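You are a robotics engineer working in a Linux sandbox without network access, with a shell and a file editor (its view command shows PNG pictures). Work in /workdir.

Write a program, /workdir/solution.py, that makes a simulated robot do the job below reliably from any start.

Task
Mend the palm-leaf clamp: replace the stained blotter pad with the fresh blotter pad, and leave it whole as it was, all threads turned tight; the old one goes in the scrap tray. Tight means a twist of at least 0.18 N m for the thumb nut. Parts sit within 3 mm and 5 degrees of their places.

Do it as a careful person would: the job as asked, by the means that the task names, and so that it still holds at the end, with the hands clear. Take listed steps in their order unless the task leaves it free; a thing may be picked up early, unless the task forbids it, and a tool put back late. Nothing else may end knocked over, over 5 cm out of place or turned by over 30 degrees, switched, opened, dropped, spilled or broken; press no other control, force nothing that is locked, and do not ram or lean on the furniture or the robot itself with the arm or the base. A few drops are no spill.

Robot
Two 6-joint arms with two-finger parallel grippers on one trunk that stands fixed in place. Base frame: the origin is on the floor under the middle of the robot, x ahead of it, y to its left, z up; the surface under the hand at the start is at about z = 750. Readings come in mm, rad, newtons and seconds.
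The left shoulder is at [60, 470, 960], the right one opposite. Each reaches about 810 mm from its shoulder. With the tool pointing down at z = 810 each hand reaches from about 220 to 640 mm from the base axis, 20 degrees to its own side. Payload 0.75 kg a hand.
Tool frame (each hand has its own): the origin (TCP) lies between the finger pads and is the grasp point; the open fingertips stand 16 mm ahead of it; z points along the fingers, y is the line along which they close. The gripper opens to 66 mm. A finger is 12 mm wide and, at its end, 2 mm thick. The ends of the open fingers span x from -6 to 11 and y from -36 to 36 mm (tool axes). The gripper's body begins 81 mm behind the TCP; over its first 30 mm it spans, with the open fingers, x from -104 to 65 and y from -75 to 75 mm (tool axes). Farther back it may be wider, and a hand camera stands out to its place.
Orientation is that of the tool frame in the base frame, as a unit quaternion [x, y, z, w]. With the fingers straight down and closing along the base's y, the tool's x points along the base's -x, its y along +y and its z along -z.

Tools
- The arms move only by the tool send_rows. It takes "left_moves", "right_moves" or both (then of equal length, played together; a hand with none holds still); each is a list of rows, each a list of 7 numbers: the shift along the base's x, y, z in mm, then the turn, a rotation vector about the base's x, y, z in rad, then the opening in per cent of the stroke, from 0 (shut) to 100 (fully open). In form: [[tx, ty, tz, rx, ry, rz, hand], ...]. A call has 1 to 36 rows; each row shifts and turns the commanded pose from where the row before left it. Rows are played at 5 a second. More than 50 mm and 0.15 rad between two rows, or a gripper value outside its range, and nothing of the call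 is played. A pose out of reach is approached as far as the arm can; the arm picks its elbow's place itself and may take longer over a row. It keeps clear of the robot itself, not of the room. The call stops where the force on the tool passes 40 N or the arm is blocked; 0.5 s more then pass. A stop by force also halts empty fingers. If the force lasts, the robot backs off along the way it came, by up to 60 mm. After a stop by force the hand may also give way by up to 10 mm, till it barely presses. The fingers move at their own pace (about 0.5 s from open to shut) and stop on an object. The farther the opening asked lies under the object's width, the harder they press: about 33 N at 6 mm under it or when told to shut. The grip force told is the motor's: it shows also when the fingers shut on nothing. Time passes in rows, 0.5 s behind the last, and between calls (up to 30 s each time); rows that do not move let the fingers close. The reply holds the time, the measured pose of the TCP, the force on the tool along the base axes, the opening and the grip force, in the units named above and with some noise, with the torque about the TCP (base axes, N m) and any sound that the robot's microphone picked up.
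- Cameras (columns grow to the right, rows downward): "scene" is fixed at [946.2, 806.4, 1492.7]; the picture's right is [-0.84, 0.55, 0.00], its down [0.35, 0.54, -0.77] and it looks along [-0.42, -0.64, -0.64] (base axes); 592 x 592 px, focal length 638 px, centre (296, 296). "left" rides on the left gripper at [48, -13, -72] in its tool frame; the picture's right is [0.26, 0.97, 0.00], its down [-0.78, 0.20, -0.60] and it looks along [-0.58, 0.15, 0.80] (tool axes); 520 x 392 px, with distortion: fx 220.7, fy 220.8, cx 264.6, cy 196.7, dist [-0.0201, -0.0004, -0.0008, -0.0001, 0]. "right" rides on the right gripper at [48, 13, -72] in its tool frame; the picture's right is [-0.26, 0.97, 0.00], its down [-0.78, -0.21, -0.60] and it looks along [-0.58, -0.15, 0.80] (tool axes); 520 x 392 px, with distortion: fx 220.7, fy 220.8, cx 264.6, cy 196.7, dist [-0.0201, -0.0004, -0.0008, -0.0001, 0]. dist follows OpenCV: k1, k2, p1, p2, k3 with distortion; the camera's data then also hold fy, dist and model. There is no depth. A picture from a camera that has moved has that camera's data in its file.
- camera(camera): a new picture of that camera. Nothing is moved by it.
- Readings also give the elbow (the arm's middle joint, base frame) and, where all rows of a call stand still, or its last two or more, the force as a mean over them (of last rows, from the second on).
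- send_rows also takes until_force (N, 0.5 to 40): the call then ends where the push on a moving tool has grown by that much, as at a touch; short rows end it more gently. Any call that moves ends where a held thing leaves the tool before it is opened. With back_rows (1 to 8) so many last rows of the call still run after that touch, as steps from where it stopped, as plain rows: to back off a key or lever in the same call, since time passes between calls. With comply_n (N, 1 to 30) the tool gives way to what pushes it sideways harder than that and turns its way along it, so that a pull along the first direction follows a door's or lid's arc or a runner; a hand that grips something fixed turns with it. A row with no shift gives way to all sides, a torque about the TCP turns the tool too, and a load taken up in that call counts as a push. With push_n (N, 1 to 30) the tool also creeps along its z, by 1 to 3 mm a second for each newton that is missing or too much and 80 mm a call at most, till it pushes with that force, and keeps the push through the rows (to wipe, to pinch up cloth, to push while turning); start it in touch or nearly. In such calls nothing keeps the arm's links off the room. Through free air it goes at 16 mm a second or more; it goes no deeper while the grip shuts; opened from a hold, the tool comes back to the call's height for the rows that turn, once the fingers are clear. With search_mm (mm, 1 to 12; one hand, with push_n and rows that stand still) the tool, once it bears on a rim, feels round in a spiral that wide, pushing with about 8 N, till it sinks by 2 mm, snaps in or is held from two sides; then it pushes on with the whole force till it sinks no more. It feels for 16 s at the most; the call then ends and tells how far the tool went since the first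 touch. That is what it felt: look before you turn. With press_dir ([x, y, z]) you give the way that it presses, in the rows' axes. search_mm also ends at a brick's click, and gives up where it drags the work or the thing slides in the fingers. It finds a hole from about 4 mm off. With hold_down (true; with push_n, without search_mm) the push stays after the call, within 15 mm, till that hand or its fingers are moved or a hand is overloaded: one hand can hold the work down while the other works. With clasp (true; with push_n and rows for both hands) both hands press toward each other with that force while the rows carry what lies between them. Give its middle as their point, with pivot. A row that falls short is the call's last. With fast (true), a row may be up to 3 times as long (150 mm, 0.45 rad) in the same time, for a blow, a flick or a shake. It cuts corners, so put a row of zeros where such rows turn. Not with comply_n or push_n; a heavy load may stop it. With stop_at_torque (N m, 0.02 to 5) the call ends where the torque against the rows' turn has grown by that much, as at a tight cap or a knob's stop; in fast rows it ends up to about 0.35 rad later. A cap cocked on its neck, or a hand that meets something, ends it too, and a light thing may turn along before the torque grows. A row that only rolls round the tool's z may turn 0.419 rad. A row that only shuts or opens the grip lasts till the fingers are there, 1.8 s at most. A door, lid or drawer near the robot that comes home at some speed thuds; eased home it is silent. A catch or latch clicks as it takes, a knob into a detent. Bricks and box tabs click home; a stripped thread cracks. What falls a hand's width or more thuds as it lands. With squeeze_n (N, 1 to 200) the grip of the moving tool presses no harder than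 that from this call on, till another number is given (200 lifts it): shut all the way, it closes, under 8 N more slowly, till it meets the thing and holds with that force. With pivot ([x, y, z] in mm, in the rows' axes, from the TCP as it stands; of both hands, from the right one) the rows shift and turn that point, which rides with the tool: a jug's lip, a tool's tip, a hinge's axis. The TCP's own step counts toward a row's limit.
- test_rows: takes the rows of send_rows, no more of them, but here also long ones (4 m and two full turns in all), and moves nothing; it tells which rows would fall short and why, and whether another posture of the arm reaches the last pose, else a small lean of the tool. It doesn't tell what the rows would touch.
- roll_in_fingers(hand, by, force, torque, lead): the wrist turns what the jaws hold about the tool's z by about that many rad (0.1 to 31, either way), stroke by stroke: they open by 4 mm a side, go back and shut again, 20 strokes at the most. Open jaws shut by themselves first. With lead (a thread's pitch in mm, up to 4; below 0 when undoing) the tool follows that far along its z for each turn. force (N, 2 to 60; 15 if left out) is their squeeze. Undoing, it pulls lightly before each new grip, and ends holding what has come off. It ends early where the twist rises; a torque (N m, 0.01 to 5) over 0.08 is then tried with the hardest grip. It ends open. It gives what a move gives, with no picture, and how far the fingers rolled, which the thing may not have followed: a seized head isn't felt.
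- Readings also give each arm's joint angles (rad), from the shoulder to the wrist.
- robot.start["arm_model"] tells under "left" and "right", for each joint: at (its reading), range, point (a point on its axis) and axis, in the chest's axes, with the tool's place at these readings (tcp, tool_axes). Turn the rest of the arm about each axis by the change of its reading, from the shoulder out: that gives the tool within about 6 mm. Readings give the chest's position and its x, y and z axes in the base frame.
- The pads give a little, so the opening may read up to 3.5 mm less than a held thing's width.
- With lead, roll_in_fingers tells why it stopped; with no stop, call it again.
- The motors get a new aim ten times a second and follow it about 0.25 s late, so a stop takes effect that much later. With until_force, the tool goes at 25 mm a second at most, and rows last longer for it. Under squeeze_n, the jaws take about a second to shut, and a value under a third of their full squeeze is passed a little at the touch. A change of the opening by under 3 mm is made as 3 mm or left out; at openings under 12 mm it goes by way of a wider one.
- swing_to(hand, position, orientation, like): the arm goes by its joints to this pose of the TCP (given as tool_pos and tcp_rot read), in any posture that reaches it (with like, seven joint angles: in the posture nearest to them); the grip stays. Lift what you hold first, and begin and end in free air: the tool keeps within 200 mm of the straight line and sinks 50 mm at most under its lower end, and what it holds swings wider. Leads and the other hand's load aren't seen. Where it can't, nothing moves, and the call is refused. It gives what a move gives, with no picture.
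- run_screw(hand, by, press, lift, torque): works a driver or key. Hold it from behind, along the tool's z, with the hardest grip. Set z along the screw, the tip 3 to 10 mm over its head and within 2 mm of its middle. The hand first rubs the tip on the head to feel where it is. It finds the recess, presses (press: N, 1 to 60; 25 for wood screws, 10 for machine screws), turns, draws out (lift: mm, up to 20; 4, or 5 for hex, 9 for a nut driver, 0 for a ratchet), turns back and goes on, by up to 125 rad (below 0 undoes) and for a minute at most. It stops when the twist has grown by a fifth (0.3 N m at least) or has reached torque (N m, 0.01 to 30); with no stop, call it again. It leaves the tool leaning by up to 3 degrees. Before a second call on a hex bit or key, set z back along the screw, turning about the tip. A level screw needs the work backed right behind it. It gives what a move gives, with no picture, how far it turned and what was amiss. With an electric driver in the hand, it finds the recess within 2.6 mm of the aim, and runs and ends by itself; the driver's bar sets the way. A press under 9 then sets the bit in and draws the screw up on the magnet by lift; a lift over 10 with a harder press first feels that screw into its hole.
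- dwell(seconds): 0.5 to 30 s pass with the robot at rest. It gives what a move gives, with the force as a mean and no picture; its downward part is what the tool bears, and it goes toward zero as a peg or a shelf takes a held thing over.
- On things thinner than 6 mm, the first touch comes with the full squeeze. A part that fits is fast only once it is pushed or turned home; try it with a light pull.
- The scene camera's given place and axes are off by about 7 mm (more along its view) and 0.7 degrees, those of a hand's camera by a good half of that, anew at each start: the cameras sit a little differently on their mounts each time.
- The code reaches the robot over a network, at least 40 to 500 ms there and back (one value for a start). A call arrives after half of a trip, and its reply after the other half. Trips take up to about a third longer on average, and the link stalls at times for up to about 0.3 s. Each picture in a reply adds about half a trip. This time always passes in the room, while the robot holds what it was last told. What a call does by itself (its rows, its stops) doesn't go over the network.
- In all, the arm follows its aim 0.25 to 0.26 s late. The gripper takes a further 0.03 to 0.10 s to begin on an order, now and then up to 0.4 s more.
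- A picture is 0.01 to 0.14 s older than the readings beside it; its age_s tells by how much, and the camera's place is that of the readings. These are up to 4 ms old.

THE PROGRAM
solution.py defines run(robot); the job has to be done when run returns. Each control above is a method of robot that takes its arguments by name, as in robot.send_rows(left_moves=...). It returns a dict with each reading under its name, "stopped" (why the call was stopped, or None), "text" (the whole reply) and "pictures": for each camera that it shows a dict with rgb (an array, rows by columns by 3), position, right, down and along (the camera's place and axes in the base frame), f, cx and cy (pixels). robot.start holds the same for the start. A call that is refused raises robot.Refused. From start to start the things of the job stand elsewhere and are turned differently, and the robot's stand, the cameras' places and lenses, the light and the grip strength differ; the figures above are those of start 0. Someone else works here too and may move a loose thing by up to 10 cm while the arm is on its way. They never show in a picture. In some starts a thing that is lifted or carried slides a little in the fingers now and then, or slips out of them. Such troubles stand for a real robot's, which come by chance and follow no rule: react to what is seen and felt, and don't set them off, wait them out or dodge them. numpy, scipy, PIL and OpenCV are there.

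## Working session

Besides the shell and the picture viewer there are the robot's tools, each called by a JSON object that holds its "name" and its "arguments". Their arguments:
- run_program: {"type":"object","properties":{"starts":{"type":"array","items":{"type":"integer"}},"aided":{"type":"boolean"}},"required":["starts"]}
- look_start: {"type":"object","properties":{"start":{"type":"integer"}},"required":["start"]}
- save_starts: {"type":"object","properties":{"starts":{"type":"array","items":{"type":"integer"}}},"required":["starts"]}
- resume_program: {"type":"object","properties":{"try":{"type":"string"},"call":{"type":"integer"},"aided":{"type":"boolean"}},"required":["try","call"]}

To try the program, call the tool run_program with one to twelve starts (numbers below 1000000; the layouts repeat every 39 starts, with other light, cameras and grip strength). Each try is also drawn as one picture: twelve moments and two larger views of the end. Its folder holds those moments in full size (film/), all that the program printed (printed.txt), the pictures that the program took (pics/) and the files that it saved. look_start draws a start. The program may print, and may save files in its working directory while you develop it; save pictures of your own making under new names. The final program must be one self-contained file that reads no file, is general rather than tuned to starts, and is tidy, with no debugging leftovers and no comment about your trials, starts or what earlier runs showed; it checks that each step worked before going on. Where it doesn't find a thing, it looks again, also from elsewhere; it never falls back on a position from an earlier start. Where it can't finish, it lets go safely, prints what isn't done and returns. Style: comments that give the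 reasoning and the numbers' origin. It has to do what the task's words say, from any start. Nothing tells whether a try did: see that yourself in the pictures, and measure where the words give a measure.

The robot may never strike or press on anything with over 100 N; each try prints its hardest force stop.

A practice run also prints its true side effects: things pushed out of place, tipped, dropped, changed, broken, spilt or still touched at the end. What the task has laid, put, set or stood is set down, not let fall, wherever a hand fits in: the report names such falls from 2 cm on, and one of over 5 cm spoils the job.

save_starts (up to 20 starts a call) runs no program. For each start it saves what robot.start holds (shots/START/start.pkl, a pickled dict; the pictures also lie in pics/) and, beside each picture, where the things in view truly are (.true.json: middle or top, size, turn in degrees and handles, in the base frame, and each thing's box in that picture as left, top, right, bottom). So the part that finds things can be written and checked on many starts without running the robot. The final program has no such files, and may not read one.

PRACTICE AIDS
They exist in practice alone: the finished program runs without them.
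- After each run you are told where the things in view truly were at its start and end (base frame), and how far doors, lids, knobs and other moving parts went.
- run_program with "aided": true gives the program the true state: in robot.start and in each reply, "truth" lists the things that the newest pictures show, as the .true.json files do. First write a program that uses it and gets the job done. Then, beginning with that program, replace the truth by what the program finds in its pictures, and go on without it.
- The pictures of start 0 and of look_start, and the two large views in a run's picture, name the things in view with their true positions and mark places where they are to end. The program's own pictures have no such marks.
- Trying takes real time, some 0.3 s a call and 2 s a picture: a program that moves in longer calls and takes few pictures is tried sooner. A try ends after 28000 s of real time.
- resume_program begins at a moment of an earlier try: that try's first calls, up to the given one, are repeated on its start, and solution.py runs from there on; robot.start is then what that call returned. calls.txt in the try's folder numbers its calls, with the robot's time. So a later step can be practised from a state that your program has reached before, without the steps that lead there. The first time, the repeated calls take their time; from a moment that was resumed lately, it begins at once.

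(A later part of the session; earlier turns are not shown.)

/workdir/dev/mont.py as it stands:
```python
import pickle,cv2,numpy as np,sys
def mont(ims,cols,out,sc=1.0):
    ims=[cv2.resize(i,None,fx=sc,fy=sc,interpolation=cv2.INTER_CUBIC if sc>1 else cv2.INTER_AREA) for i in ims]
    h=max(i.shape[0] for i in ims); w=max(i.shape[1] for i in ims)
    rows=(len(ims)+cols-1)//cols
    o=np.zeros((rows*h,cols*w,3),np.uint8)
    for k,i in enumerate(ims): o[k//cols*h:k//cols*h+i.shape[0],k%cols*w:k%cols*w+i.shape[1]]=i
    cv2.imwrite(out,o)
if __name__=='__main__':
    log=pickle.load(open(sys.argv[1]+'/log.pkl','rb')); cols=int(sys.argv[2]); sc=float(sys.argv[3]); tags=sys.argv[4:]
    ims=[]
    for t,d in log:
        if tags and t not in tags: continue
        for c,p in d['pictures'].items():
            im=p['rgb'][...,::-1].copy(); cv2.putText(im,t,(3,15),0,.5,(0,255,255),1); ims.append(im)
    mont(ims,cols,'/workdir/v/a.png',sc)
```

```bash
cd /workdir; cat dev/p4_job.py
```

```text
# ---------------------------------------------------------------- the job

# Where a hand looks round from (x, y toward its own side, lean); high enough to pass over the leaflet.
LOOKOUTS = [(330, 130, 0.26), (250, 60, 0.0), (250, 280, 0.0), (420, 200, 0.26), (340, 300, 0.26), (330, 20, 0.26)]
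LOOKOUT_HEIGHT = TABLE + 290
# The table in front of the robot, as a grid on which free room is sought.
GRID_X, GRID_Y = np.arange(150, 600, 5.0), np.arange(-450, 455, 5.0)
NUT_DEPTH = 11.0        # a nut is turned about the point this far ahead of the TCP, 5 mm under its top
# A chamfer catches what is within 1.8 mm.  After two straight tries, aims 1.3 mm to each side are tried.
AIMS = [(0, 0), (0, 0)] + [(1.3 * np.cos(a), 1.3 * np.sin(a)) for a in 2 * np.pi / 3 * np.array([0, 1, 2, 0.5, 1.5, 2.5])]
TIGHT = 0.25            # N m: well over the 0.18 asked for, and under the 0.35 at which the fingers slip
SEAT_STIFFNESS = 0.17   # N m for each rad that a seated nut is turned on
WRIST_FRICTION = 0.08   # N m, till it has been measured
TRIES = 6               # of each step


class Job:
    def __init__(self, robot):
        self.robot = robot
        self.arms = [Arm(robot, "left"), Arm(robot, "right")]
        self.stained = Plate("stained pad", "green", 50, 10)
        self.fresh = Plate("fresh pad", "white", 50, 10)
        below = [Plate("bottom pad", "white", 50, 10), Plate("dark bundle", "wood", 50, 13)]
        above = [Plate("pale bundle", "yellow", 50, 13), Plate("top pad", "white", 50, 10),
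                 Plate("board", "red", 54, 16)]
        self.nuts = [Nut("left nut", POST_AT), Nut("right nut", -POST_AT)]
        self.clamp = Clamp(below + [self.stained] + above, list(self.nuts))
        self.tray = Thing("scrap tray", "blue", *TRAY)
        self.loose = [self.fresh]       # the parts that lie about
        self.pile = []                  # those of them that lie on each other, from the table up
        self.lost = None                # a thing that isn't where it was
        self.blocked = None             # the grid, with 1 where the table isn't bare
        self.active = None              # the arm that is out over the table
        self.worker = None              # the arm that handles the plates at the clamp
        self.steps = [("find the clamp, the tray and the fresh pad", self.survey)]
        self.steps += [(f"take the {nut.name} off", self.take_nut_off, nut) for nut in self.nuts]
        self.steps += [(f"take the {plate.name} off", self.pile_up, plate) for plate in above[::-1]]
        self.steps += [("put the stained pad into the scrap tray", self.scrap, self.stained)]
        self.steps += [(f"put the {plate.name} on", self.put_plate_on, plate) for plate in [self.fresh] + above]
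        self.steps += [(f"screw the {nut.name} tight", self.put_nut_on, nut) for nut in self.nuts]
        self.steps += [("check the clamp", self.check)]

    # ---- getting about

    def nearest(self, point):
        """The arm whose shoulder is nearer; the left if it is a near thing."""
        return self.arms[0] if point[1] > -12 else self.arms[1]

    def other(self, arm):
        return self.arms[arm is self.arms[0]]

    def park(self, arm):
        self.travel(arm, hand_pose((230, 330 * arm.side, TABLE + 240), arm.heading / 2))

    def clearance(self, arm, T):
        """The height of the TCP at which hand and load, placed as in T, pass over all that is known."""
        points = apply(T, [(x, y, TIP + 4) for x in (-50, 50) for y in (-55, 55)])
        points[:, 2] = T[2, 3] - TIP - 4
        if arm.held:
            points = np.vstack([points, apply(T @ arm.hold, arm.held.corners())])
        low, high = points.min(0) - 15, points.max(0) + 15
        top = TABLE + 15
        for thing in [self.clamp, self.tray] + self.loose:
            if thing.pose is not None:
                box = apply(thing.pose, thing.corners())
                if np.all(box.min(0)[:2] < high[:2]) and np.all(box.max(0)[:2] > low[:2]):
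                    top = max(top, box[:, 2].max())
        return top + T[2, 3] - low[2]

    def travel(self, arm, T):
        """Go round by the corner nearest to the robot and farthest from the leaflet, which stands
        to the clamp's left.  A load is carried low, so that it wouldn't fall far.  Only one arm
        is out at a time; the other waits high up on its own side."""
        if self.active not in (None, arm):
            self.park(self.active)
        self.active = arm
        A = arm.tool()
        route = np.array([A[:2, 3], np.minimum(A[:2, 3], T[:2, 3]), T[:2, 3]])
        marks = np.r_[0, np.cumsum(np.linalg.norm(np.diff(route, axis=0), axis=1) + 1e-6)]
        poses = []
        for share in np.linspace(0, 1, int(marks[-1] / 25) + 2):
            poses.append(between(A, T, share))
            poses[-1][:2, 3] = [np.interp(share * marks[-1], marks, route[:, k]) for k in (0, 1)]
        needed = [self.clearance(arm, P) for P in poses]
        for k, P in enumerate(poses):
            P[2, 3] = max(needed[max(k - 2, 0):k + 3]) if arm.held else max(*needed, A[2, 3], T[2, 3])
        poses[0][2, 3] = max(poses[0][2, 3], A[2, 3])
        if arm.adrift:
            arm.move(raised(poses[0], 10), learn=0.0)
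            arm.swing(raised(poses[0], 10))
        arm.move(*poses, T)

    def lookout(self, arm, x, y, lean):
        self.travel(arm, hand_pose((x, y * arm.side, LOOKOUT_HEIGHT), 0.0, lean))
        return arm.view()

    # ---- finding things

    def search(self, thing, arms):
        """Look for the thing from one lookout after the other."""
        for arm in arms:
            spots = LOOKOUTS
            if thing.pose is not None:
                spots = sorted(spots, key=lambda s: np.hypot(s[0] + 400 * s[2] - thing.pose[0, 3],
                                                             s[1] * arm.side - thing.pose[1, 3]))
            for x, y, lean in spots:
                view = self.lookout(arm, x, y, lean)
                if arm.locate(thing, 250, np.pi / 2, view=view, around=(x + 50 + 300 * lean, y * arm.side)):
                    return
        raise Failure(f"the {thing.name} can't be found")

    def calibrate(self, arm):
        """Views of the clamp from different sides tell the errors of all the arm's joints."""
        for k, (back, aside, height, heading) in enumerate([(60, 30, 210, 0.0), (70, 70, 170, 0.7), (0, 60, 165, 1.0)]):
            point = self.clamp.pose[:3, 3] + (-back, min(aside, 30) if arm.side > 0 else -aside - 30, height)
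            self.travel(arm, hand_pose(point, heading * arm.heading))
            arm.locate(self.clamp, 60, 0.2, still=k > 0)

    def survey(self):
        for arm in self.arms:
            first = arm.view(arm.robot.start["pictures"][arm.name])
            arm.swing(hand_pose((260, 250 * arm.side, LOOKOUT_HEIGHT), 0.0, 0.1))
            arm.mount = find_mount([first, arm.view()], arm.given_mount)
        self.search(self.clamp, self.arms)
        self.worker = self.nearest(self.clamp.pose[:3, 3])
        self.calibrate(self.worker)
        views = [(self.worker, self.lookout(self.worker, *spot)) for spot in LOOKOUTS[1:3]]
        helper, measured = self.other(self.worker), self.clamp.pose
        for spot in (LOOKOUTS[5], LOOKOUTS[1], LOOKOUTS[0]):
            views.append((helper, self.lookout(helper, *spot)))
            helper.locate(self.clamp, 80, 0.25, still=True, view=views[-1][1])
        self.clamp.pose = measured
        for thing in (self.tray, self.fresh):
            self.search(thing, self.arms[::-1])
        bare = np.max([view.from_above("wood", arm.camera(view), GRID_X, GRID_Y, TABLE) for arm, view in views], 0)
        blocked = cv2.morphologyEx((bare <= 0).astype("u1"), cv2.MORPH_OPEN, np.ones((2, 2)))    # knots and glints
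        # The robot's own stand is tall, and the hand widens upward: keep 20 mm more from the near side.
        self.blocked = cv2.dilate(blocked, np.ones((1, 5)), anchor=(4, 0))

    def free_spot(self, thing, wish, arms, reserved=()):
        """Room for the thing and the fingers: nearest to the wish (from the clamp's middle), in easy
        reach of these arms, and so far in front of the clamp that the gripper's body clears it."""
        x, y = np.meshgrid(GRID_X, GRID_Y)
        half = np.array([thing.width, thing.length]) / 2
        crowding = cv2.blur(self.blocked.astype("f4"), tuple(2 * ((half + (22, 12)) // 5).astype(int) + 1))
        wish = self.clamp.pose[:2, 3] + wish
        cost = np.hypot(x - wish[0], y - wish[1]) + 1e5 * crowding
        boxes = [apply(other.pose, other.corners())[:, :2] for other in self.loose + [self.tray] if other is not thing]
        for P in reserved:      # a plate with more room round it, and the fingers at its middle
            boxes += [P[:2, 3] + np.outer((-1, 1), size) for size in ((31, 131), (45, 32))]
        for box in boxes:
            low, high = box.min(0) - half - (8, 18), box.max(0) + half + (8, 18)
            cost[(x > low[0]) & (x < high[0]) & (y > low[1]) & (y < high[1])] += 2e3
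        cost[x > self.clamp.pose[0, 3] - 92] = np.inf
        for arm in arms:
            reach = np.hypot(x - arm.shoulder[0], y - arm.shoulder[1])
            cost[(reach > EASY_REACH - 15) | (reach < 260)] = np.inf
        best = np.unravel_index(cost.argmin(), cost.shape)
        if cost[best] > 1900:
            raise Failure(f"there is no room on the table for the {thing.name}")
        return flat(x[best], y[best], TABLE, np.pi / 2)

    def passing_spot(self, plate):
        """Where both arms reach."""
        return self.free_spot(plate, (-165, -45 * self.worker.side - self.clamp.pose[1, 3]), self.arms)

    def pile_spot(self, plate):
        return self.free_spot(plate, (-165, 100 * self.worker.side), [self.worker], [self.passing_spot(plate)])

    def see(self, arm, thing):
        """Look at a thing from where the hand stands; if it isn't there, look round for it."""
        if not (arm.locate(thing) or arm.locate(thing, 130, np.pi / 2)):
            raise Mishap(f"the {thing.name} isn't where it was")

    def close_in(self, arm, thing, hover, within):
        """Bring the hand to hover(), which depends on the thing's pose, looking again at each stage."""
        for attempt in range(6):
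            near = attempt > 0 and np.linalg.norm(arm.tool()[:2, 3] - hover()[:2, 3]) < 15
            if near:
                arm.aim(hover(), within)
            else:
                self.travel(arm, raised(hover(), 45))
            self.see(arm, thing)
            miss = arm.tool()[:3, 3] - hover()[:3, 3]
            if near and np.hypot(*miss[:2]) < 2 * within and abs(miss[2]) < 2.5:
                return
        raise Mishap(f"the hand doesn't come to rest over the {thing.name}")

    # ---- plates

    def on_clamp(self, height, along=0.0):
        return self.clamp.pose @ pose(p=(along, 0, height))

    def plate_grasp(self, arm, P):
        """Where the hand takes a plate that lies at P, or None if that is out of reach.  It grips 20 mm
        from the middle, where its camera sees both holes; farther off it grips nearer the end and leans.
        The fingertips stay 3.5 mm over what the plate lies on; leaning, their corner dips by 9 mm x sine."""
        heading = yaw_of(P) + np.pi * np.round((0.85 * arm.heading - yaw_of(P)) / np.pi)
        for offset, most, reach in [(20, 0, 588), (20, 0.3, 580), (40, 0.5, 580), (60, 0.6, 585), (85, 0.7, 592)]:
            point = P[:3, 3] - offset * np.array([np.cos(heading), np.sin(heading), 0])
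            G = arm.leaning(point + 3.5 * UP, heading, TIP, most, reach)
            if G is not None:
                return raised(G, 9 * np.hypot(*G[:2, 2]))
        return None

    def placing(self, arm, P):
        """The hand's pose that puts what it holds at P, which way round suits the arm."""
        options = [P @ flat(0, 0, 0, turn) @ inverse(arm.hold) for turn in (0, np.pi)]
        return max(options, key=lambda T: arm.side * T[1, 0])

    def take_plate(self, arm, plate):
        stacked = plate in self.clamp.plates
        gap = plate.height + 1.0        # hovering so, the fingertips are 4.5 mm over the plate

        def hover():
            G = self.plate_grasp(arm, self.on_clamp(self.clamp.top() - plate.height) if stacked else plate.pose)
            if G is None:
                raise Mishap(f"the {plate.name} is out of the {arm.name} arm's reach")
            return raised(G, gap)

        self.close_in(arm, self.clamp if stacked else plate, hover, 1.0)
        for _ in range(3):
            if abs(arm.come_down(hover(), gap)[2]) < 1.8:
                break
            arm.aim(hover(), 1.0)
        else:
            raise Mishap(f"the fingers don't get down beside the {plate.name}")
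        arm.relax()
        arm.grip(plate)
        if stacked:
            plate.pose = self.on_clamp(self.clamp.top() - plate.height)
        self.lift(arm, plate, TABLE + POST_TOP + 16 - plate.pose[2, 3] if stacked else 25)

    def lift(self, arm, thing, height):
        for group in (self.clamp.plates, self.clamp.nuts, self.loose, self.pile):
            if thing in group:
                group.remove(thing)
        arm.held, arm.hold = thing, inverse(arm.tool()) @ thing.pose
        arm.hold[1, 3] = 0.0        # the fingers centre it
        arm.rise(height)
        arm.check_hold()

    def set_down(self, arm, P, mark=None):
        """Lay the held thing at P, or at P in the frame of a mark that is looked at on the way."""
        thing, gap = arm.held, mark.height + 3 if mark else 12.0

        def hover():
            return raised(self.placing(arm, P if mark is None else mark.pose @ P), gap)

        if mark:    # from straight above the load would hide it
            self.travel(arm, pose(p=(-100, 0, 15)) @ hover())
            self.see(arm, mark)
        self.travel(arm, raised(hover(), 15))
        arm.check_hold()
        arm.aim(hover(), 1.5)
        if mark:
            self.see(arm, mark)
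        arm.come_down(hover(), gap + 1.0)
        thing.rest = (P if mark is None else mark.pose @ P)[2, 3]
        P = arm.held_pose()
        arm.release(thing)
        thing.pose = flat(P[0, 3], P[1, 3], thing.rest, yaw_of(P))
        self.loose.append(thing)
        self.see(arm, thing)

    def bring_near(self, arm, plate):
        """A plate that this arm can't take with an upright hand is passed to it by the other arm."""
        P = self.clamp.pose if plate in self.clamp.plates else plate.pose
        G = self.plate_grasp(arm, P)
        if self.nearest(P[:3, 3]) is not arm and (G is None or not upright(G)):
            self.take_plate(self.other(arm), plate)
            self.set_down(self.other(arm), self.passing_spot(plate))

    def fetch(self, arm, plate):
        self.bring_near(arm, plate)
        self.take_plate(arm, plate)

    def sight_posts(self, arm, hover):
        """What the hand holds hides the posts, so they are sighted beforehand, from the very pose in
        which it will be put on.  Gives the arm's joint errors as they are there."""
        last = None
        for attempt in range(5):
            if attempt == 0:
                self.travel(arm, raised(hover(), 30))
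            else:
                arm.move(raised(hover(), 8), hover(), step=8.0)
            view = arm.view()
            if not arm.locate(self.clamp, view=view):
                self.see(arm, self.clamp)
                continue
            self.clamp.pose = on_posts(view, arm.camera(view), self.clamp)
            read = arm.forward(view.joints) @ inverse(arm.forward(view.joints + arm.error)) @ self.clamp.pose
            posts = apply(read, [(x, 0, POST_TOP) for x in self.clamp.bare_posts()])
            if last is not None and np.abs(posts - last)[:, :2].max() < 1.0:
                return arm.error.copy()
            last = posts
        raise Mishap("the posts aren't seen clearly")

    def holes_height(self, arm):
        """How high the underside of the held plate is at the higher of its holes, over the table."""
        return apply(inverse(self.clamp.pose) @ arm.held_pose(), [(-POST_AT, 0, 0), (POST_AT, 0, 0)])[:, 2].max()

    def put_on_posts(self, arm, plate):
        """Come down from just over the posts; the hand's height then tells whether they have gone in."""
        def target(height, offset=(0, 0)):
            return self.placing(arm, self.on_clamp(height) @ pose(p=(*offset, 0)))

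        self.travel(arm, target(POST_TOP + 20))
        for offset in AIMS:
            arm.check_hold()
            arm.aim(target(POST_TOP + 4, offset), 0.5)
            arm.come_down(target(POST_TOP + 4, offset), 10.0)
            arm.check_hold()
            if self.holes_height(arm) < POST_TOP - 2.5:
                break
            arm.rise(18)
        else:
            raise Mishap(f"the {plate.name} doesn't go onto the posts")
        seat = self.clamp.top()
        for extra in (1.0, 5.0):
            arm.move(target(seat - extra, offset), step=4.0, learn=0.0)
            arm.check_hold()
            if self.holes_height(arm) < seat + 4:
                break
        arm.release(plate)
        self.clamp.plates.append(plate)
        self.see(arm, self.clamp)

    # ---- nuts

    def post(self, nut):
        return self.on_clamp(self.clamp.top(), nut.post)[:3, 3]

    def turning(self, arm, nut):
        """The two headings between which the hand turns the nut, lower one first, and its lean.
        Upright it rolls by half turns.  At a far post it leans outward, which holds for a quarter turn."""
        point = self.post(nut) + (NUT_HEIGHT + 5) * UP
        if arm.leaning(point, arm.heading, NUT_DEPTH, 0.0) is not None:
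            return arm.heading - np.pi / 2, arm.heading + np.pi / 2, 0.0
        outward = np.arctan2(*(point - arm.shoulder)[1::-1])
        T = arm.leaning(point, outward + np.pi / 4, NUT_DEPTH, 0.6, EASY_REACH + 4)
        if T is None:
            raise Failure(f"the {nut.name} is out of reach")
        return outward - np.pi / 4, outward + np.pi / 4, np.arccos(-T[2, 2])

    @staticmethod
    def nut_grasp(point, heading, lean):
        """The hand on a nut whose underside is at the point; the fingertips stay 5 mm over that."""
        return hand_pose(point + (NUT_HEIGHT - 5 + 6 * np.sin(lean)) * UP, heading, lean, NUT_DEPTH)

    def turn(self, arm, T, point, angle):
        """Turn the hand from the pose T about the vertical through the point."""
        count = int(abs(angle) / (0.4 if upright(T) else 0.13)) + 1
        arm.sweep([turned(T, point, a) for a in np.linspace(0, angle, count + 1)])

    def straddle(self, arm, nut, heading, lean):
        """Bring the open fingers down either side of the nut."""
        def hover():
            return raised(self.nut_grasp(nut.pose[:3, 3], heading, lean), 6)

        self.close_in(arm, nut, hover, 0.7)
        arm.come_down(hover(), 6)
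        arm.relax()

    def stroke(self, arm, nut, start, end, lean):
        """Turn the gripped nut from one heading to the other and follow it along its thread."""
        point = nut.pose[:3, 3]
        self.turn(arm, self.nut_grasp(point, start, lean), point, end - start)
        if not arm.grips(nut):
            raise Mishap(f"the fingers have slid off the {nut.name}")
        nut.turns += (end - start) / (2 * np.pi)
        nut.rest = self.post(nut)[2] + PITCH * np.clip(nut.turns, 0, THREAD_TURNS)
        point[2] = nut.rest

    def new_grip(self, arm, nut, start, end, lean, look):
        """Open, turn back, and grip again.  The clamp creeps a little, so now and then the nut is looked at."""
        arm.fingers(nut.width + 22)
        self.turn(arm, self.nut_grasp(nut.pose[:3, 3], end, lean), nut.pose[:3, 3], start - end)
        arm.trim()
        if look:
            self.see(arm, nut)
        arm.grip(nut)

    def comes_off(self, arm):
        """A light pull, of about 15 N: the soft arm rises only if no thread holds the nut."""
        before = arm.tool()
        arm.rise(7, 3.0)
        if arm.tool()[2, 3] - before[2, 3] > 3.5:
            return True
        arm.move(before, learn=0.0)
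        arm.relax()
        return False

    def unscrew(self, arm, nut):
        """Turns beyond the thread's end do no harm, but a pull on a fast nut drags the clamp."""
        low, high, lean = self.turning(arm, nut)
        nut.rest = self.post(nut)[2] + PITCH * np.clip(nut.turns, 0, THREAD_TURNS)
        nut.pose = pose(p=(*self.post(nut)[:2], nut.rest))
        self.straddle(arm, nut, low, lean)
        arm.grip(nut)
        due = max(THREAD_TURNS, nut.turns) + 0.49
        for count in range(1, int((THREAD_TURNS + 4) * 2 * np.pi / (high - low))):
            self.stroke(arm, nut, low, high, lean)
            if nut.turns > due:
                before = arm.tool()
                if self.comes_off(arm):
                    nut.pose = arm.tool() @ inverse(before) @ nut.pose
                    return self.lift(arm, nut, 12)
                due = nut.turns + 0.99
            self.new_grip(arm, nut, low, high, lean, count % 3 == 0)
        raise Mishap(f"the {nut.name} doesn't come off")

    def start_thread(self, arm, nut):
        """Take the nut to its post, press it on lightly and turn it, till a pull shows that the thread has it."""
        low, high, lean = self.turning(arm, nut)

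        def over_post():
            return self.nut_grasp(self.on_clamp(POST_TOP + 4, nut.post)[:3, 3], high, lean)

        error = self.sight_posts(arm, over_post)
        self.take_nut(arm, nut, lean)
        arm.error = error
        for offset in AIMS:
            self.travel(arm, raised(over_post(), 15))
            arm.check_hold()
            point = self.on_clamp(POST_TOP + 4, nut.post)[:3, 3] + (*offset, 0)
            T = pose(p=point - (over_post() @ arm.hold)[:3, 3]) @ over_post()
            arm.aim(T, 0.6)
            arm.come_down(T, 7.0)
            self.turn(arm, raised(T, -7.0), point, low - high)
            if not self.comes_off(arm):
                break
            arm.rise(10)
        else:
            raise Mishap(f"the {nut.name} doesn't take its thread")
        arm.held = None
        self.clamp.nuts.append(nut)
        nut.turns = THREAD_TURNS - (high - low) / (2 * np.pi)
        nut.rest = self.post(nut)[2] + PITCH * nut.turns
        nut.pose = pose(p=(*self.post(nut)[:2], nut.rest))
        self.new_grip(arm, nut, high, low, lean, True)

    def tighten(self, arm, nut):
        """Run the gripped nut down by quarter turns.  What the wrist reads while it runs freely is
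        friction; what it reads beyond that is the twist, which is brought up in ever shorter steps."""
        low, high, lean = self.turning(arm, nut)
        readings, twist = [], 0.0
        for count in range(1, int((THREAD_TURNS + 3) * 2 * np.pi / (high - low))):
            heading = high
            while heading > low + 1e-3:
                step = min(np.clip((TIGHT - twist) / SEAT_STIFFNESS, 0.15, np.pi / 2), heading - low)
                self.stroke(arm, nut, heading, heading - step, lean)
                heading -= step
                readings.append(arm.torque())
                friction = np.median(readings[:12]) if len(readings) > 8 else WRIST_FRICTION
                twist = max(twist, readings[-1] - friction)
                if twist > TIGHT:
                    return
            self.new_grip(arm, nut, high, low, lean, count % 3 == 0)
        raise Mishap(f"the {nut.name} doesn't get tight")

    def take_nut(self, arm, nut, lean=0.0):
        self.straddle(arm, nut, arm.heading, lean)
        arm.grip(nut)
        self.lift(arm, nut, 25)

    # ---- the steps; each begins with empty hands and goes on from wherever a mishap has left things

    def take_nut_off(self, nut):
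        arm = self.nearest(self.post(nut))
        if nut in self.clamp.nuts:
            self.unscrew(arm, nut)
        else:
            self.take_nut(arm, nut)
        self.put_aside(arm)

    def pile_up(self, plate):
        self.fetch(self.worker, plate)
        top = self.pile[-1] if self.pile else None
        self.set_down(self.worker, raised(top.pose, top.height) if top else self.pile_spot(plate))
        self.pile.append(plate)

    def scrap(self, plate):
        arm = self.nearest(self.tray.pose[:3, 3])
        self.fetch(arm, plate)
        self.set_down(arm, pose(p=(0, 0, TRAY_FLOOR)), self.tray)

    def put_plate_on(self, plate):
        arm = self.worker
        if plate in self.clamp.plates:
            return
        self.bring_near(arm, plate)
        error = self.sight_posts(arm, lambda: self.plate_grasp(arm, self.on_clamp(POST_TOP + 4)))
        self.take_plate(arm, plate)
        arm.error = error
        self.put_on_posts(arm, plate)

    def put_nut_on(self, nut):
        arm = self.nearest(self.post(nut))
        if nut in self.clamp.nuts:
            self.straddle(arm, nut, *self.turning(arm, nut)[1:])
            arm.grip(nut)
        else:
            self.start_thread(arm, nut)
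        self.tighten(arm, nut)
        arm.release(nut)

    def check(self):
        self.park(self.active)

    # ---- mishaps

    def put_aside(self, arm):
        thing = arm.held
        if isinstance(thing, Plate):
            return self.set_down(arm, self.free_spot(thing, (-165, -45 * arm.side), [arm]))
        lanes = [self.passing_spot(self.fresh), self.pile_spot(self.fresh)]
        spot = self.free_spot(thing, (-100, 60 * arm.side), [arm], lanes)
        spot[:3, :3] = rot((arm.heading - yaw_of(arm.tool()) + np.pi + yaw_of(arm.held_pose())) * UP)
        self.set_down(arm, spot)

    def recover(self):
        """Get back to empty hands, with every thing's place known."""
        arm = self.active
        arm.fingers(arm.opening)        # gives the fingers time to shut on nothing
        if arm.held and arm.grips(arm.held):
            arm.rise(30)
            self.put_aside(arm)
        else:
            if arm.held:
                arm.held.pose, self.lost, arm.held = arm.held_pose(), arm.held, None
            arm.fingers(STROKE)
            arm.rise(50, 10.0)
        self.note("recover", arm)
        if self.lost:
            raise Failure(f"the {self.lost.name} is lost")

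    def note(self, text, arm):
        pass

    def attempt(self, step, *things):
        for count in range(TRIES):
            try:
                if count:
                    self.recover()
                return step(*things)
            except (Mishap, self.robot.Refused) as mishap:
                print(f"Trying again: {mishap}.")
        raise Failure(f"{TRIES} tries weren't enough")

    def work(self):
        try:
            while self.steps:
                self.attempt(*self.steps[0][1:])
                self.steps.pop(0)
        except Failure as failure:
            print(f"Giving up: {failure}.  Not done: " + "; ".join(step[0] for step in self.steps) + ".")


def run(robot):
    Job(robot).work()
```

```bash
cd /workdir; cat dev/hooks.py; cat dev/rp.py dev/pp.py dev/pics.py
```

```text
# ======== DEV HOOKS
import pickle as _pk, copy as _cp, time as _tm, os as _os
np.set_printoptions(precision=2,suppress=True,linewidth=200)
_LOG=[]; _S=dict(truth=None,n=0,match=None,job=None,pic=None)
_NAMES={'clamp':'clamp bed','stained pad':'stained blotter pad','fresh pad':'fresh blotter pad','top pad':'blotter pad','pale bundle':'pale leaf bundle','board':'clamp board','scrap tray':'scrap tray','left nut':'thumb nut','right nut':'thumb nut'}
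class _Rob:
    def __init__(s,r): s.r=r; s.start=r.start; s.Refused=r.Refused
    def __getattr__(s,n):
        def f(**k):
            d=getattr(s.r,n)(**k); _S['n']+=1
            if n=='camera':
                _S['truth']=d.get('truth'); p=dict(d['pictures'][k['camera']]); p['rgb']=cv2.imencode('.png',p['rgb'])[1]; _S['pic']=p
            else: _S['t']=d.get('t')
            if d.get('stopped'): print('   STOP',d['stopped'][:200])
            for l in d.get('text','').split('\n'):
                if 'sound' in l or 'heard' in l: print('   SOUND',l[:200])
            return d
        return f
def _true(thing,near=None):
    c=[t for t in _S['truth'] or [] if t['name']==_NAMES.get(thing.name)]
    if not c: return None
    if near is not None: c.sort(key=lambda t:np.linalg.norm(np.array(t['centre'])-near))
    return c[0]
def _tt(thing,near):
    t=_true(thing,near); return '' if t is None else f"true {t['centre']} {t['yaw']} {t['tilt']}"
_match=match
def match(*a):
    r=_match(*a); _S['match'].append((int(r[2]),round(float(r[3]),2))); return r
def _arm(a): return {k:_cp.deepcopy(v) for k,v in a.__dict__.items() if k not in('robot','reply')}
_locate=Arm.locate
def locate(self,thing,radius=15.,turned=.12,still=False,view=None,around=None):
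    view=view or self.view(); _S['match']=[]; st=_pk.dumps((self,thing)); t0=_tm.process_time(); old=thing.pose
    ok=_locate(self,thing,radius,turned,still,view,around)
    _LOG.append(dict(kind='locate',n=_S['n'],pic=_S['pic'],state=st,args=(radius,turned,still),around=around,ok=ok,truth=_S['truth'],gap=view.gap,joints=view.joints,pose=thing.pose))
    P=thing.pose
    print(f"  #{_S['n']} see {self.name[0]} {thing.name}",'still' if still else '',_S['match'],'OK' if ok else 'FAIL',
      *([] if P is None else [P[:3,3].round(1),round(np.degrees(yaw_of(P)),1)]),_tt(thing,None if P is None else P[:3,3]),'err',np.degrees(self.error).round(2),f'{_tm.process_time()-t0:.1f}s')
    return ok
Arm.locate=locate
_check=Arm.check_hold
def check_hold(self):
    _S['match']=[]; st=_pk.dumps((self,self.held)); H=self.hold
    try: _check(self)
    finally:
        _LOG.append(dict(kind='hold',n=_S['n'],pic=_S['pic'],state=st,truth=_S['truth'],gap=self.gap(),joints=self.read_joints(),hold=self.hold))
        x=untwist(inverse(H)@self.hold); P=self.held_pose(); c=apply(P,(0,0,self.held.height/2))
        print(f"  #{_S['n']} hold {self.held.name}",_S['match'],'gap',self.gap(),'moved',x[:3].round(1),np.degrees(x[3:]).round(1),'at',c.round(1),'tilt',np.degrees(P[:2,2]).round(1),_tt(self.held,c))
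Arm.check_hold=check_hold
_cd=Arm.come_down
def come_down(self,T,further=0.):
    m=_cd(self,T,further); print(f"     down {further:.0f}",m.round(1),np.degrees(rotvec(self.tool()[:3,:3]@T[:3,:3].T)).round(1),'F',self.reply[self.name+'_ft_force'],'r',int(self.stretch(T))); return m
Arm.come_down=come_down
_sw=Arm.sweep
def sweep(self,poses,**o):
    r=_sw(self,poses,**o); T=self.tool()
    print('     sweep',(T[:3,3]-poses[-1][:3,3]).round(1),np.degrees(rotvec(T[:3,:3]@poses[-1][:3,:3].T)).round(1),'F',self.reply[self.name+'_ft_force'],'Mz',self.reply[self.name+'_moment'][2],'gap',self.gap()); return r
Arm.sweep=sweep
def _gs(self):
    d=dict(self.__dict__); d.pop('robot',None); d['reply']={k:v for k,v in d['reply'].items() if k not in('pictures','truth','text','arm_model')}; return d
Arm.__getstate__=_gs
Job.__getstate__=lambda s:{k:v for k,v in s.__dict__.items() if k!='robot'}
def _note(self,text,arm):
    arm.robot.camera(camera=arm.name); print('   NOTE',text,arm.tool()[:3,3].round(1),[(t['name'],t['centre'],t['yaw'],t['tilt']) for t in _S['truth'] or [] if 'centre' in t])
Job.note=_note
def _wrap(name):
    f=getattr(Job,name)
    def g(self,*a,**k):
        print(f"#{_S['n']} t={_S.get('t')} {name}",[getattr(x,'name','') for x in a if hasattr(x,'name')]); r=f(self,*a,**k)
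        if name=='survey': cv2.imwrite('map.png',cv2.resize(255*self.blocked,None,fx=4,fy=4,interpolation=0))
        return r
    g.__name__=name; setattr(Job,name,g)
for _n in 'survey search calibrate take_plate set_down sight_posts put_on_posts unscrew start_thread tighten take_nut recover'.split():
    if hasattr(Job,_n): _wrap(_n)
_att=Job.attempt
def attempt(self,step,*things):
    print(f"=== #{_S['n']} t={_S.get('t')} STEP",self.steps[0][0]); _pk.dump((self,_S['n']),open(f"ck_{_S['n']}.pkl",'wb')); _att(self,step,*things)
Job.attempt=attempt
_co=Job.comes_off
def comes_off(self,arm):
    b=arm.tool()[:3,3]; r=_co(self,arm); print('     pull',r,(arm.tool()[:3,3]-b).round(1),'grip',arm.reply[arm.name+'_grip_force']); return r
Job.comes_off=comes_off
_op=on_posts
def on_posts(view,camera,clamp):
    P=_op(view,camera,clamp); print('     posts',(untwist(inverse(clamp.pose)@P)[[0,1,5]]*[1,1,57.3]).round(2),P[:2,3].round(1),round(np.degrees(yaw_of(P)),2)); return P
_CK=None
def _run(robot,orig=run):
    if _CK is None: return orig(robot)
    import base64,zlib
    job,_S['n']=_pk.loads(zlib.decompress(base64.b64decode(_CK)))
    job.robot=robot
    for a in job.arms: a.robot=robot
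    _patch(job); job.work()
def _patch(job): pass
def run(robot):
    import sys,types
    m=types.ModuleType('sol'); m.__dict__.update(globals()); sys.modules['sol']=m
    for c in (Arm,Thing,Plate,Nut,Clamp,Job,View): c.__module__='sol'
    try: _run(_Rob(robot))
    finally: _pk.dump(_LOG,open('log.pkl','wb')); print('END',_S.get('t'))
"""Replay of logged sightings with the present dev/sol.py.  rp.py RUN cols scale n1 n2 ... (no n: all, text only)"""
import sys,glob,pickle,cv2,numpy as np
sys.path.insert(0,'/workdir/dev')
import sol
from sol import *
from mont import mont
np.set_printoptions(precision=2,suppress=True,linewidth=200)
def load(run):
    return pickle.load(open(glob.glob('/workdir/runs/'+run+'*')[0]+'/log.pkl','rb'))
def picture(e):
    p=dict(e['pic']); p['rgb']=cv2.imdecode(p['rgb'],1); return p
def setup(e):
    arm,thing=pickle.loads(e['state'])
    view=View(picture(e),e['joints'],e['gap'])
    for side in (-1, 1):
        view.cover(apply(inverse(arm.mount), (FINGER_HULL + (0, view.gap / 2, 0)) * (1, side, 1)))
    return arm,thing,view
M=[]
_m=sol.match
def match(view,thing,place,x,prior,*a,**k):
    r=_m(view,thing,place,x,prior,*a,**k); M.append((place(x),place(r[0]),int(r[2]),round(float(r[3]),2))); return r
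sol.match=match
def draw(view,thing,Ts,k=2,colour=False):
    im=view.rgb[...,::-1].astype('u1')
    if colour: im=cv2.cvtColor((255*view.colour(thing.face()[0])).astype('u1'),8)
    im=cv2.resize(im,None,fx=k,fy=k,interpolation=cv2.INTER_CUBIC)
    for T,c in Ts:
        eye=inverse(T)[:3,3]; p=thing.shape(eye).seen_from(eye)[0]; p=apply(T,p); p=p[view.shows(p)]
        for u in (view.project(p)+.5)*k-.5: cv2.circle(im,tuple((u*4).round().astype(int)),3,c,-1,cv2.LINE_AA,2)
    return im
def replay(e):
    arm,thing,view=setup(e); M.clear()
    if e['kind']=='locate':
        ok=arm.locate(thing,*e['args'],view=view,around=e['around']); P=thing.pose
    else:
        arm.view=lambda:view
        try: arm.check_hold(); ok=True
        except Mishap: ok=False
        P=arm.held_pose()
    return arm,thing,view,ok,P
if __name__=='__main__':
    log=load(sys.argv[1]); want=[a for a in sys.argv[4:]]; ims=[]
    for e in log:
        if want and str(e['n']) not in want and str(e['n'])+'c' not in want: continue
        arm,thing,view,ok,P=replay(e)
        print(e['n'],e['kind'],thing.name,ok,[m[2:] for m in M],*([] if P is None else [P[:3,3].round(1),round(np.degrees(yaw_of(P)),1)]))
        if want:
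            Ts=[(M[0][1],(0,255,0) if ok else (0,0,255))] if M else []
            if ok and thing.name=='clamp' and thing.bare_posts():
                P2=on_posts(view,arm.camera(view),thing); print('   posts',untwist(inverse(thing.pose)@P2)[[0,1,5]]*[1,1,57.3],P2[:2,3]); Ts=[(inverse(arm.camera(view))@P2,(0,255,0))]
            im=draw(view,thing,Ts); cv2.putText(im,str(e['n']),(5,30),0,1,(0,255,255),2); ims.append(im)
            if str(e['n'])+'c' in want: ims.append(draw(view,thing,Ts,colour=True))
    if want: mont(ims,int(sys.argv[2]),'/workdir/v/a.png',float(sys.argv[3])/2)
"""pp.py RUN n...: zoomed post sightings"""
import sys; sys.path.insert(0,'/workdir/dev')
from rp import *
ims=[]
for spec in sys.argv[1:]:
  run,ns=spec.split(':'); log={e['n']:e for e in load(run)}
  for n in map(int,ns.split(',')):
    a,t,v,ok,P=replay(log[n]); P2=on_posts(v,a.camera(v),t); T=inverse(a.camera(v))@P2; eye=inverse(T)[:3,3]
    print(run,n,ok,untwist(inverse(P)@P2)[[0,1,5]]*[1,1,57.3],P2[:2,3])
    for x in sorted(t.bare_posts(),key=lambda x:abs(x-eye[0])):
        c=v.project(apply(T,(x,0,90))).astype(int)
        if not(0<c[0]<520 and 0<c[1]<392): continue
        im=np.pad(picture(log[n])['rgb'][...,::-1],((30,30),(30,30),(0,0)))[c[1]:c[1]+60,c[0]:c[0]+60]
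        im=cv2.resize(im,None,fx=4,fy=4,interpolation=cv2.INTER_CUBIC)
        for u in (v.project(apply(T,t.post_outline(x,eye).seen_from(eye)[0]))-c+30.5)*4-.5: cv2.circle(im,tuple((u*4).round().astype(int)),4,(0,255,0),-1,cv2.LINE_AA,2)
        cv2.putText(im,f'{run}:{n}',(3,15),0,.5,(0,255,255),1); ims.append(im)
mont(ims,7,'/workdir/v/a.png')
"""pics.py RUN cols scale [call numbers...] -> v/a.png (pictures of a run, labelled by camera-call number)"""
import sys,glob,cv2,re
sys.path.insert(0,'/workdir/dev')
from mont import mont
run=glob.glob('/workdir/runs/'+sys.argv[1]+'*')[0]; cols=int(sys.argv[2]); sc=float(sys.argv[3]); want=[int(a) for a in sys.argv[4:]]
fs=[f for f in sorted(glob.glob(run+'/pics/*.png'),key=lambda f:int(f.split('/')[-1].split('_')[0])) if not f.split('/')[-1].startswith('000')]
calls=[int(l.split()[0]) for l in open(run+'/calls.txt') if l.strip().endswith('camera')]
calls=calls[len(calls)-len(fs):] if len(calls)>=len(fs) else calls
ims=[]
for c,f in zip(calls,fs):
    if want and c not in want: continue
    im=cv2.imread(f); cv2.putText(im,f'{c} {f.split("_")[-1][0]}',(3,18),0,.6,(0,255,255),2); ims.append(im)
mont(ims,cols,'/workdir/v/a.png',sc)
```

```bash
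cd /workdir; ls runs | tail -12; ls runs/022_start11*; nproc; grep -n "STEP" runs/022_start11*/printed.txt; tail -30 runs/022_start11*/printed.txt | cut -c1-220
```

```text
015_start0
016_start0
017_start0
018_start0
019_start0
020_start0
021_start0
022_start1
022_start11
022_start16
022_start22
023_start0
calls.txt
ck_0.pkl
ck_218.pkl
ck_238.pkl
ck_259.pkl
ck_27.pkl
ck_279.pkl
ck_321.pkl
ck_371.pkl
ck_98.pkl
film
film.png
log.pkl
map.png
pics
printed.txt
solution.py
2
1:=== #0 t=None STEP find the clamp, the tray and the fresh pad
16:=== #27 t=43.1 STEP take the left nut off
58:=== #98 t=177.5 STEP take the right nut off
126:=== #218 t=430.1 STEP take the board off
140:=== #238 t=462.1 STEP take the top pad off
155:=== #259 t=497.3 STEP take the pale bundle off
169:=== #279 t=531.2 STEP put the stained pad into the scrap tray
196:=== #321 t=602.1 STEP put the fresh pad on
232:=== #371 t=684.1 STEP put the pale bundle on
271:    print(f"=== #{_S['n']} t={_S.get('t')} STEP",self.steps[0][0]); _pk.dump((self,_S['n']),open(f"ck_{_S['n']}.pkl",'wb')); _att(self,step,*things)
  File "solution.py", line 1471, in run
    try: _run(_Rob(robot))
         ~~~~^^^^^^^^^^^^^
  File "solution.py", line 1460, in _run
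    if _CK is None: return orig(robot)
                           ~~~~^^^^^^^
  File "solution.py", line 1372, in run
    Job(robot).work()
    ~~~~~~~~~~~~~~~^^
  File "solution.py", line 1365, in work
    self.attempt(*self.steps[0][1:])
    ~~~~~~~~~~~~^^^^^^^^^^^^^^^^^^^^
  File "solution.py", line 1449, in attempt
    print(f"=== #{_S['n']} t={_S.get('t')} STEP",self.steps[0][0]); _pk.dump((self,_S['n']),open(f"ck_{_S['n']}.pkl",'wb')); _att(self,step,*things)
                                                                                                                             ~~~~^^^^^^^^^^^^^^^^^^^
  File "solution.py", line 1356, in attempt
    self.recover()
    ~~~~~~~~~~~~^^
  File "solution.py", line 1441, in g
    print(f"#{_S['n']} t={_S.get('t')} {name}",[getattr(x,'name','') for x in a if hasattr(x,'name')]); r=f(self,*a,**k)
                                                                                                          ~^^^^^^^^^^^^^
  File "solution.py", line 1345, in recover
    self.note("recover", arm)
    ~~~~~~~~~^^^^^^^^^^^^^^^^
  File "solution.py", line 1436, in _note
    arm.robot.camera(camera=arm.name); print('   NOTE',text,arm.tool()[:3,3].round(1),[(t['name'],t['centre'],t['yaw'],t['tilt']) for t in _S['truth'] or []])
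                                                                                                  ~^^^^^^^^^^
KeyError: 'centre'
```

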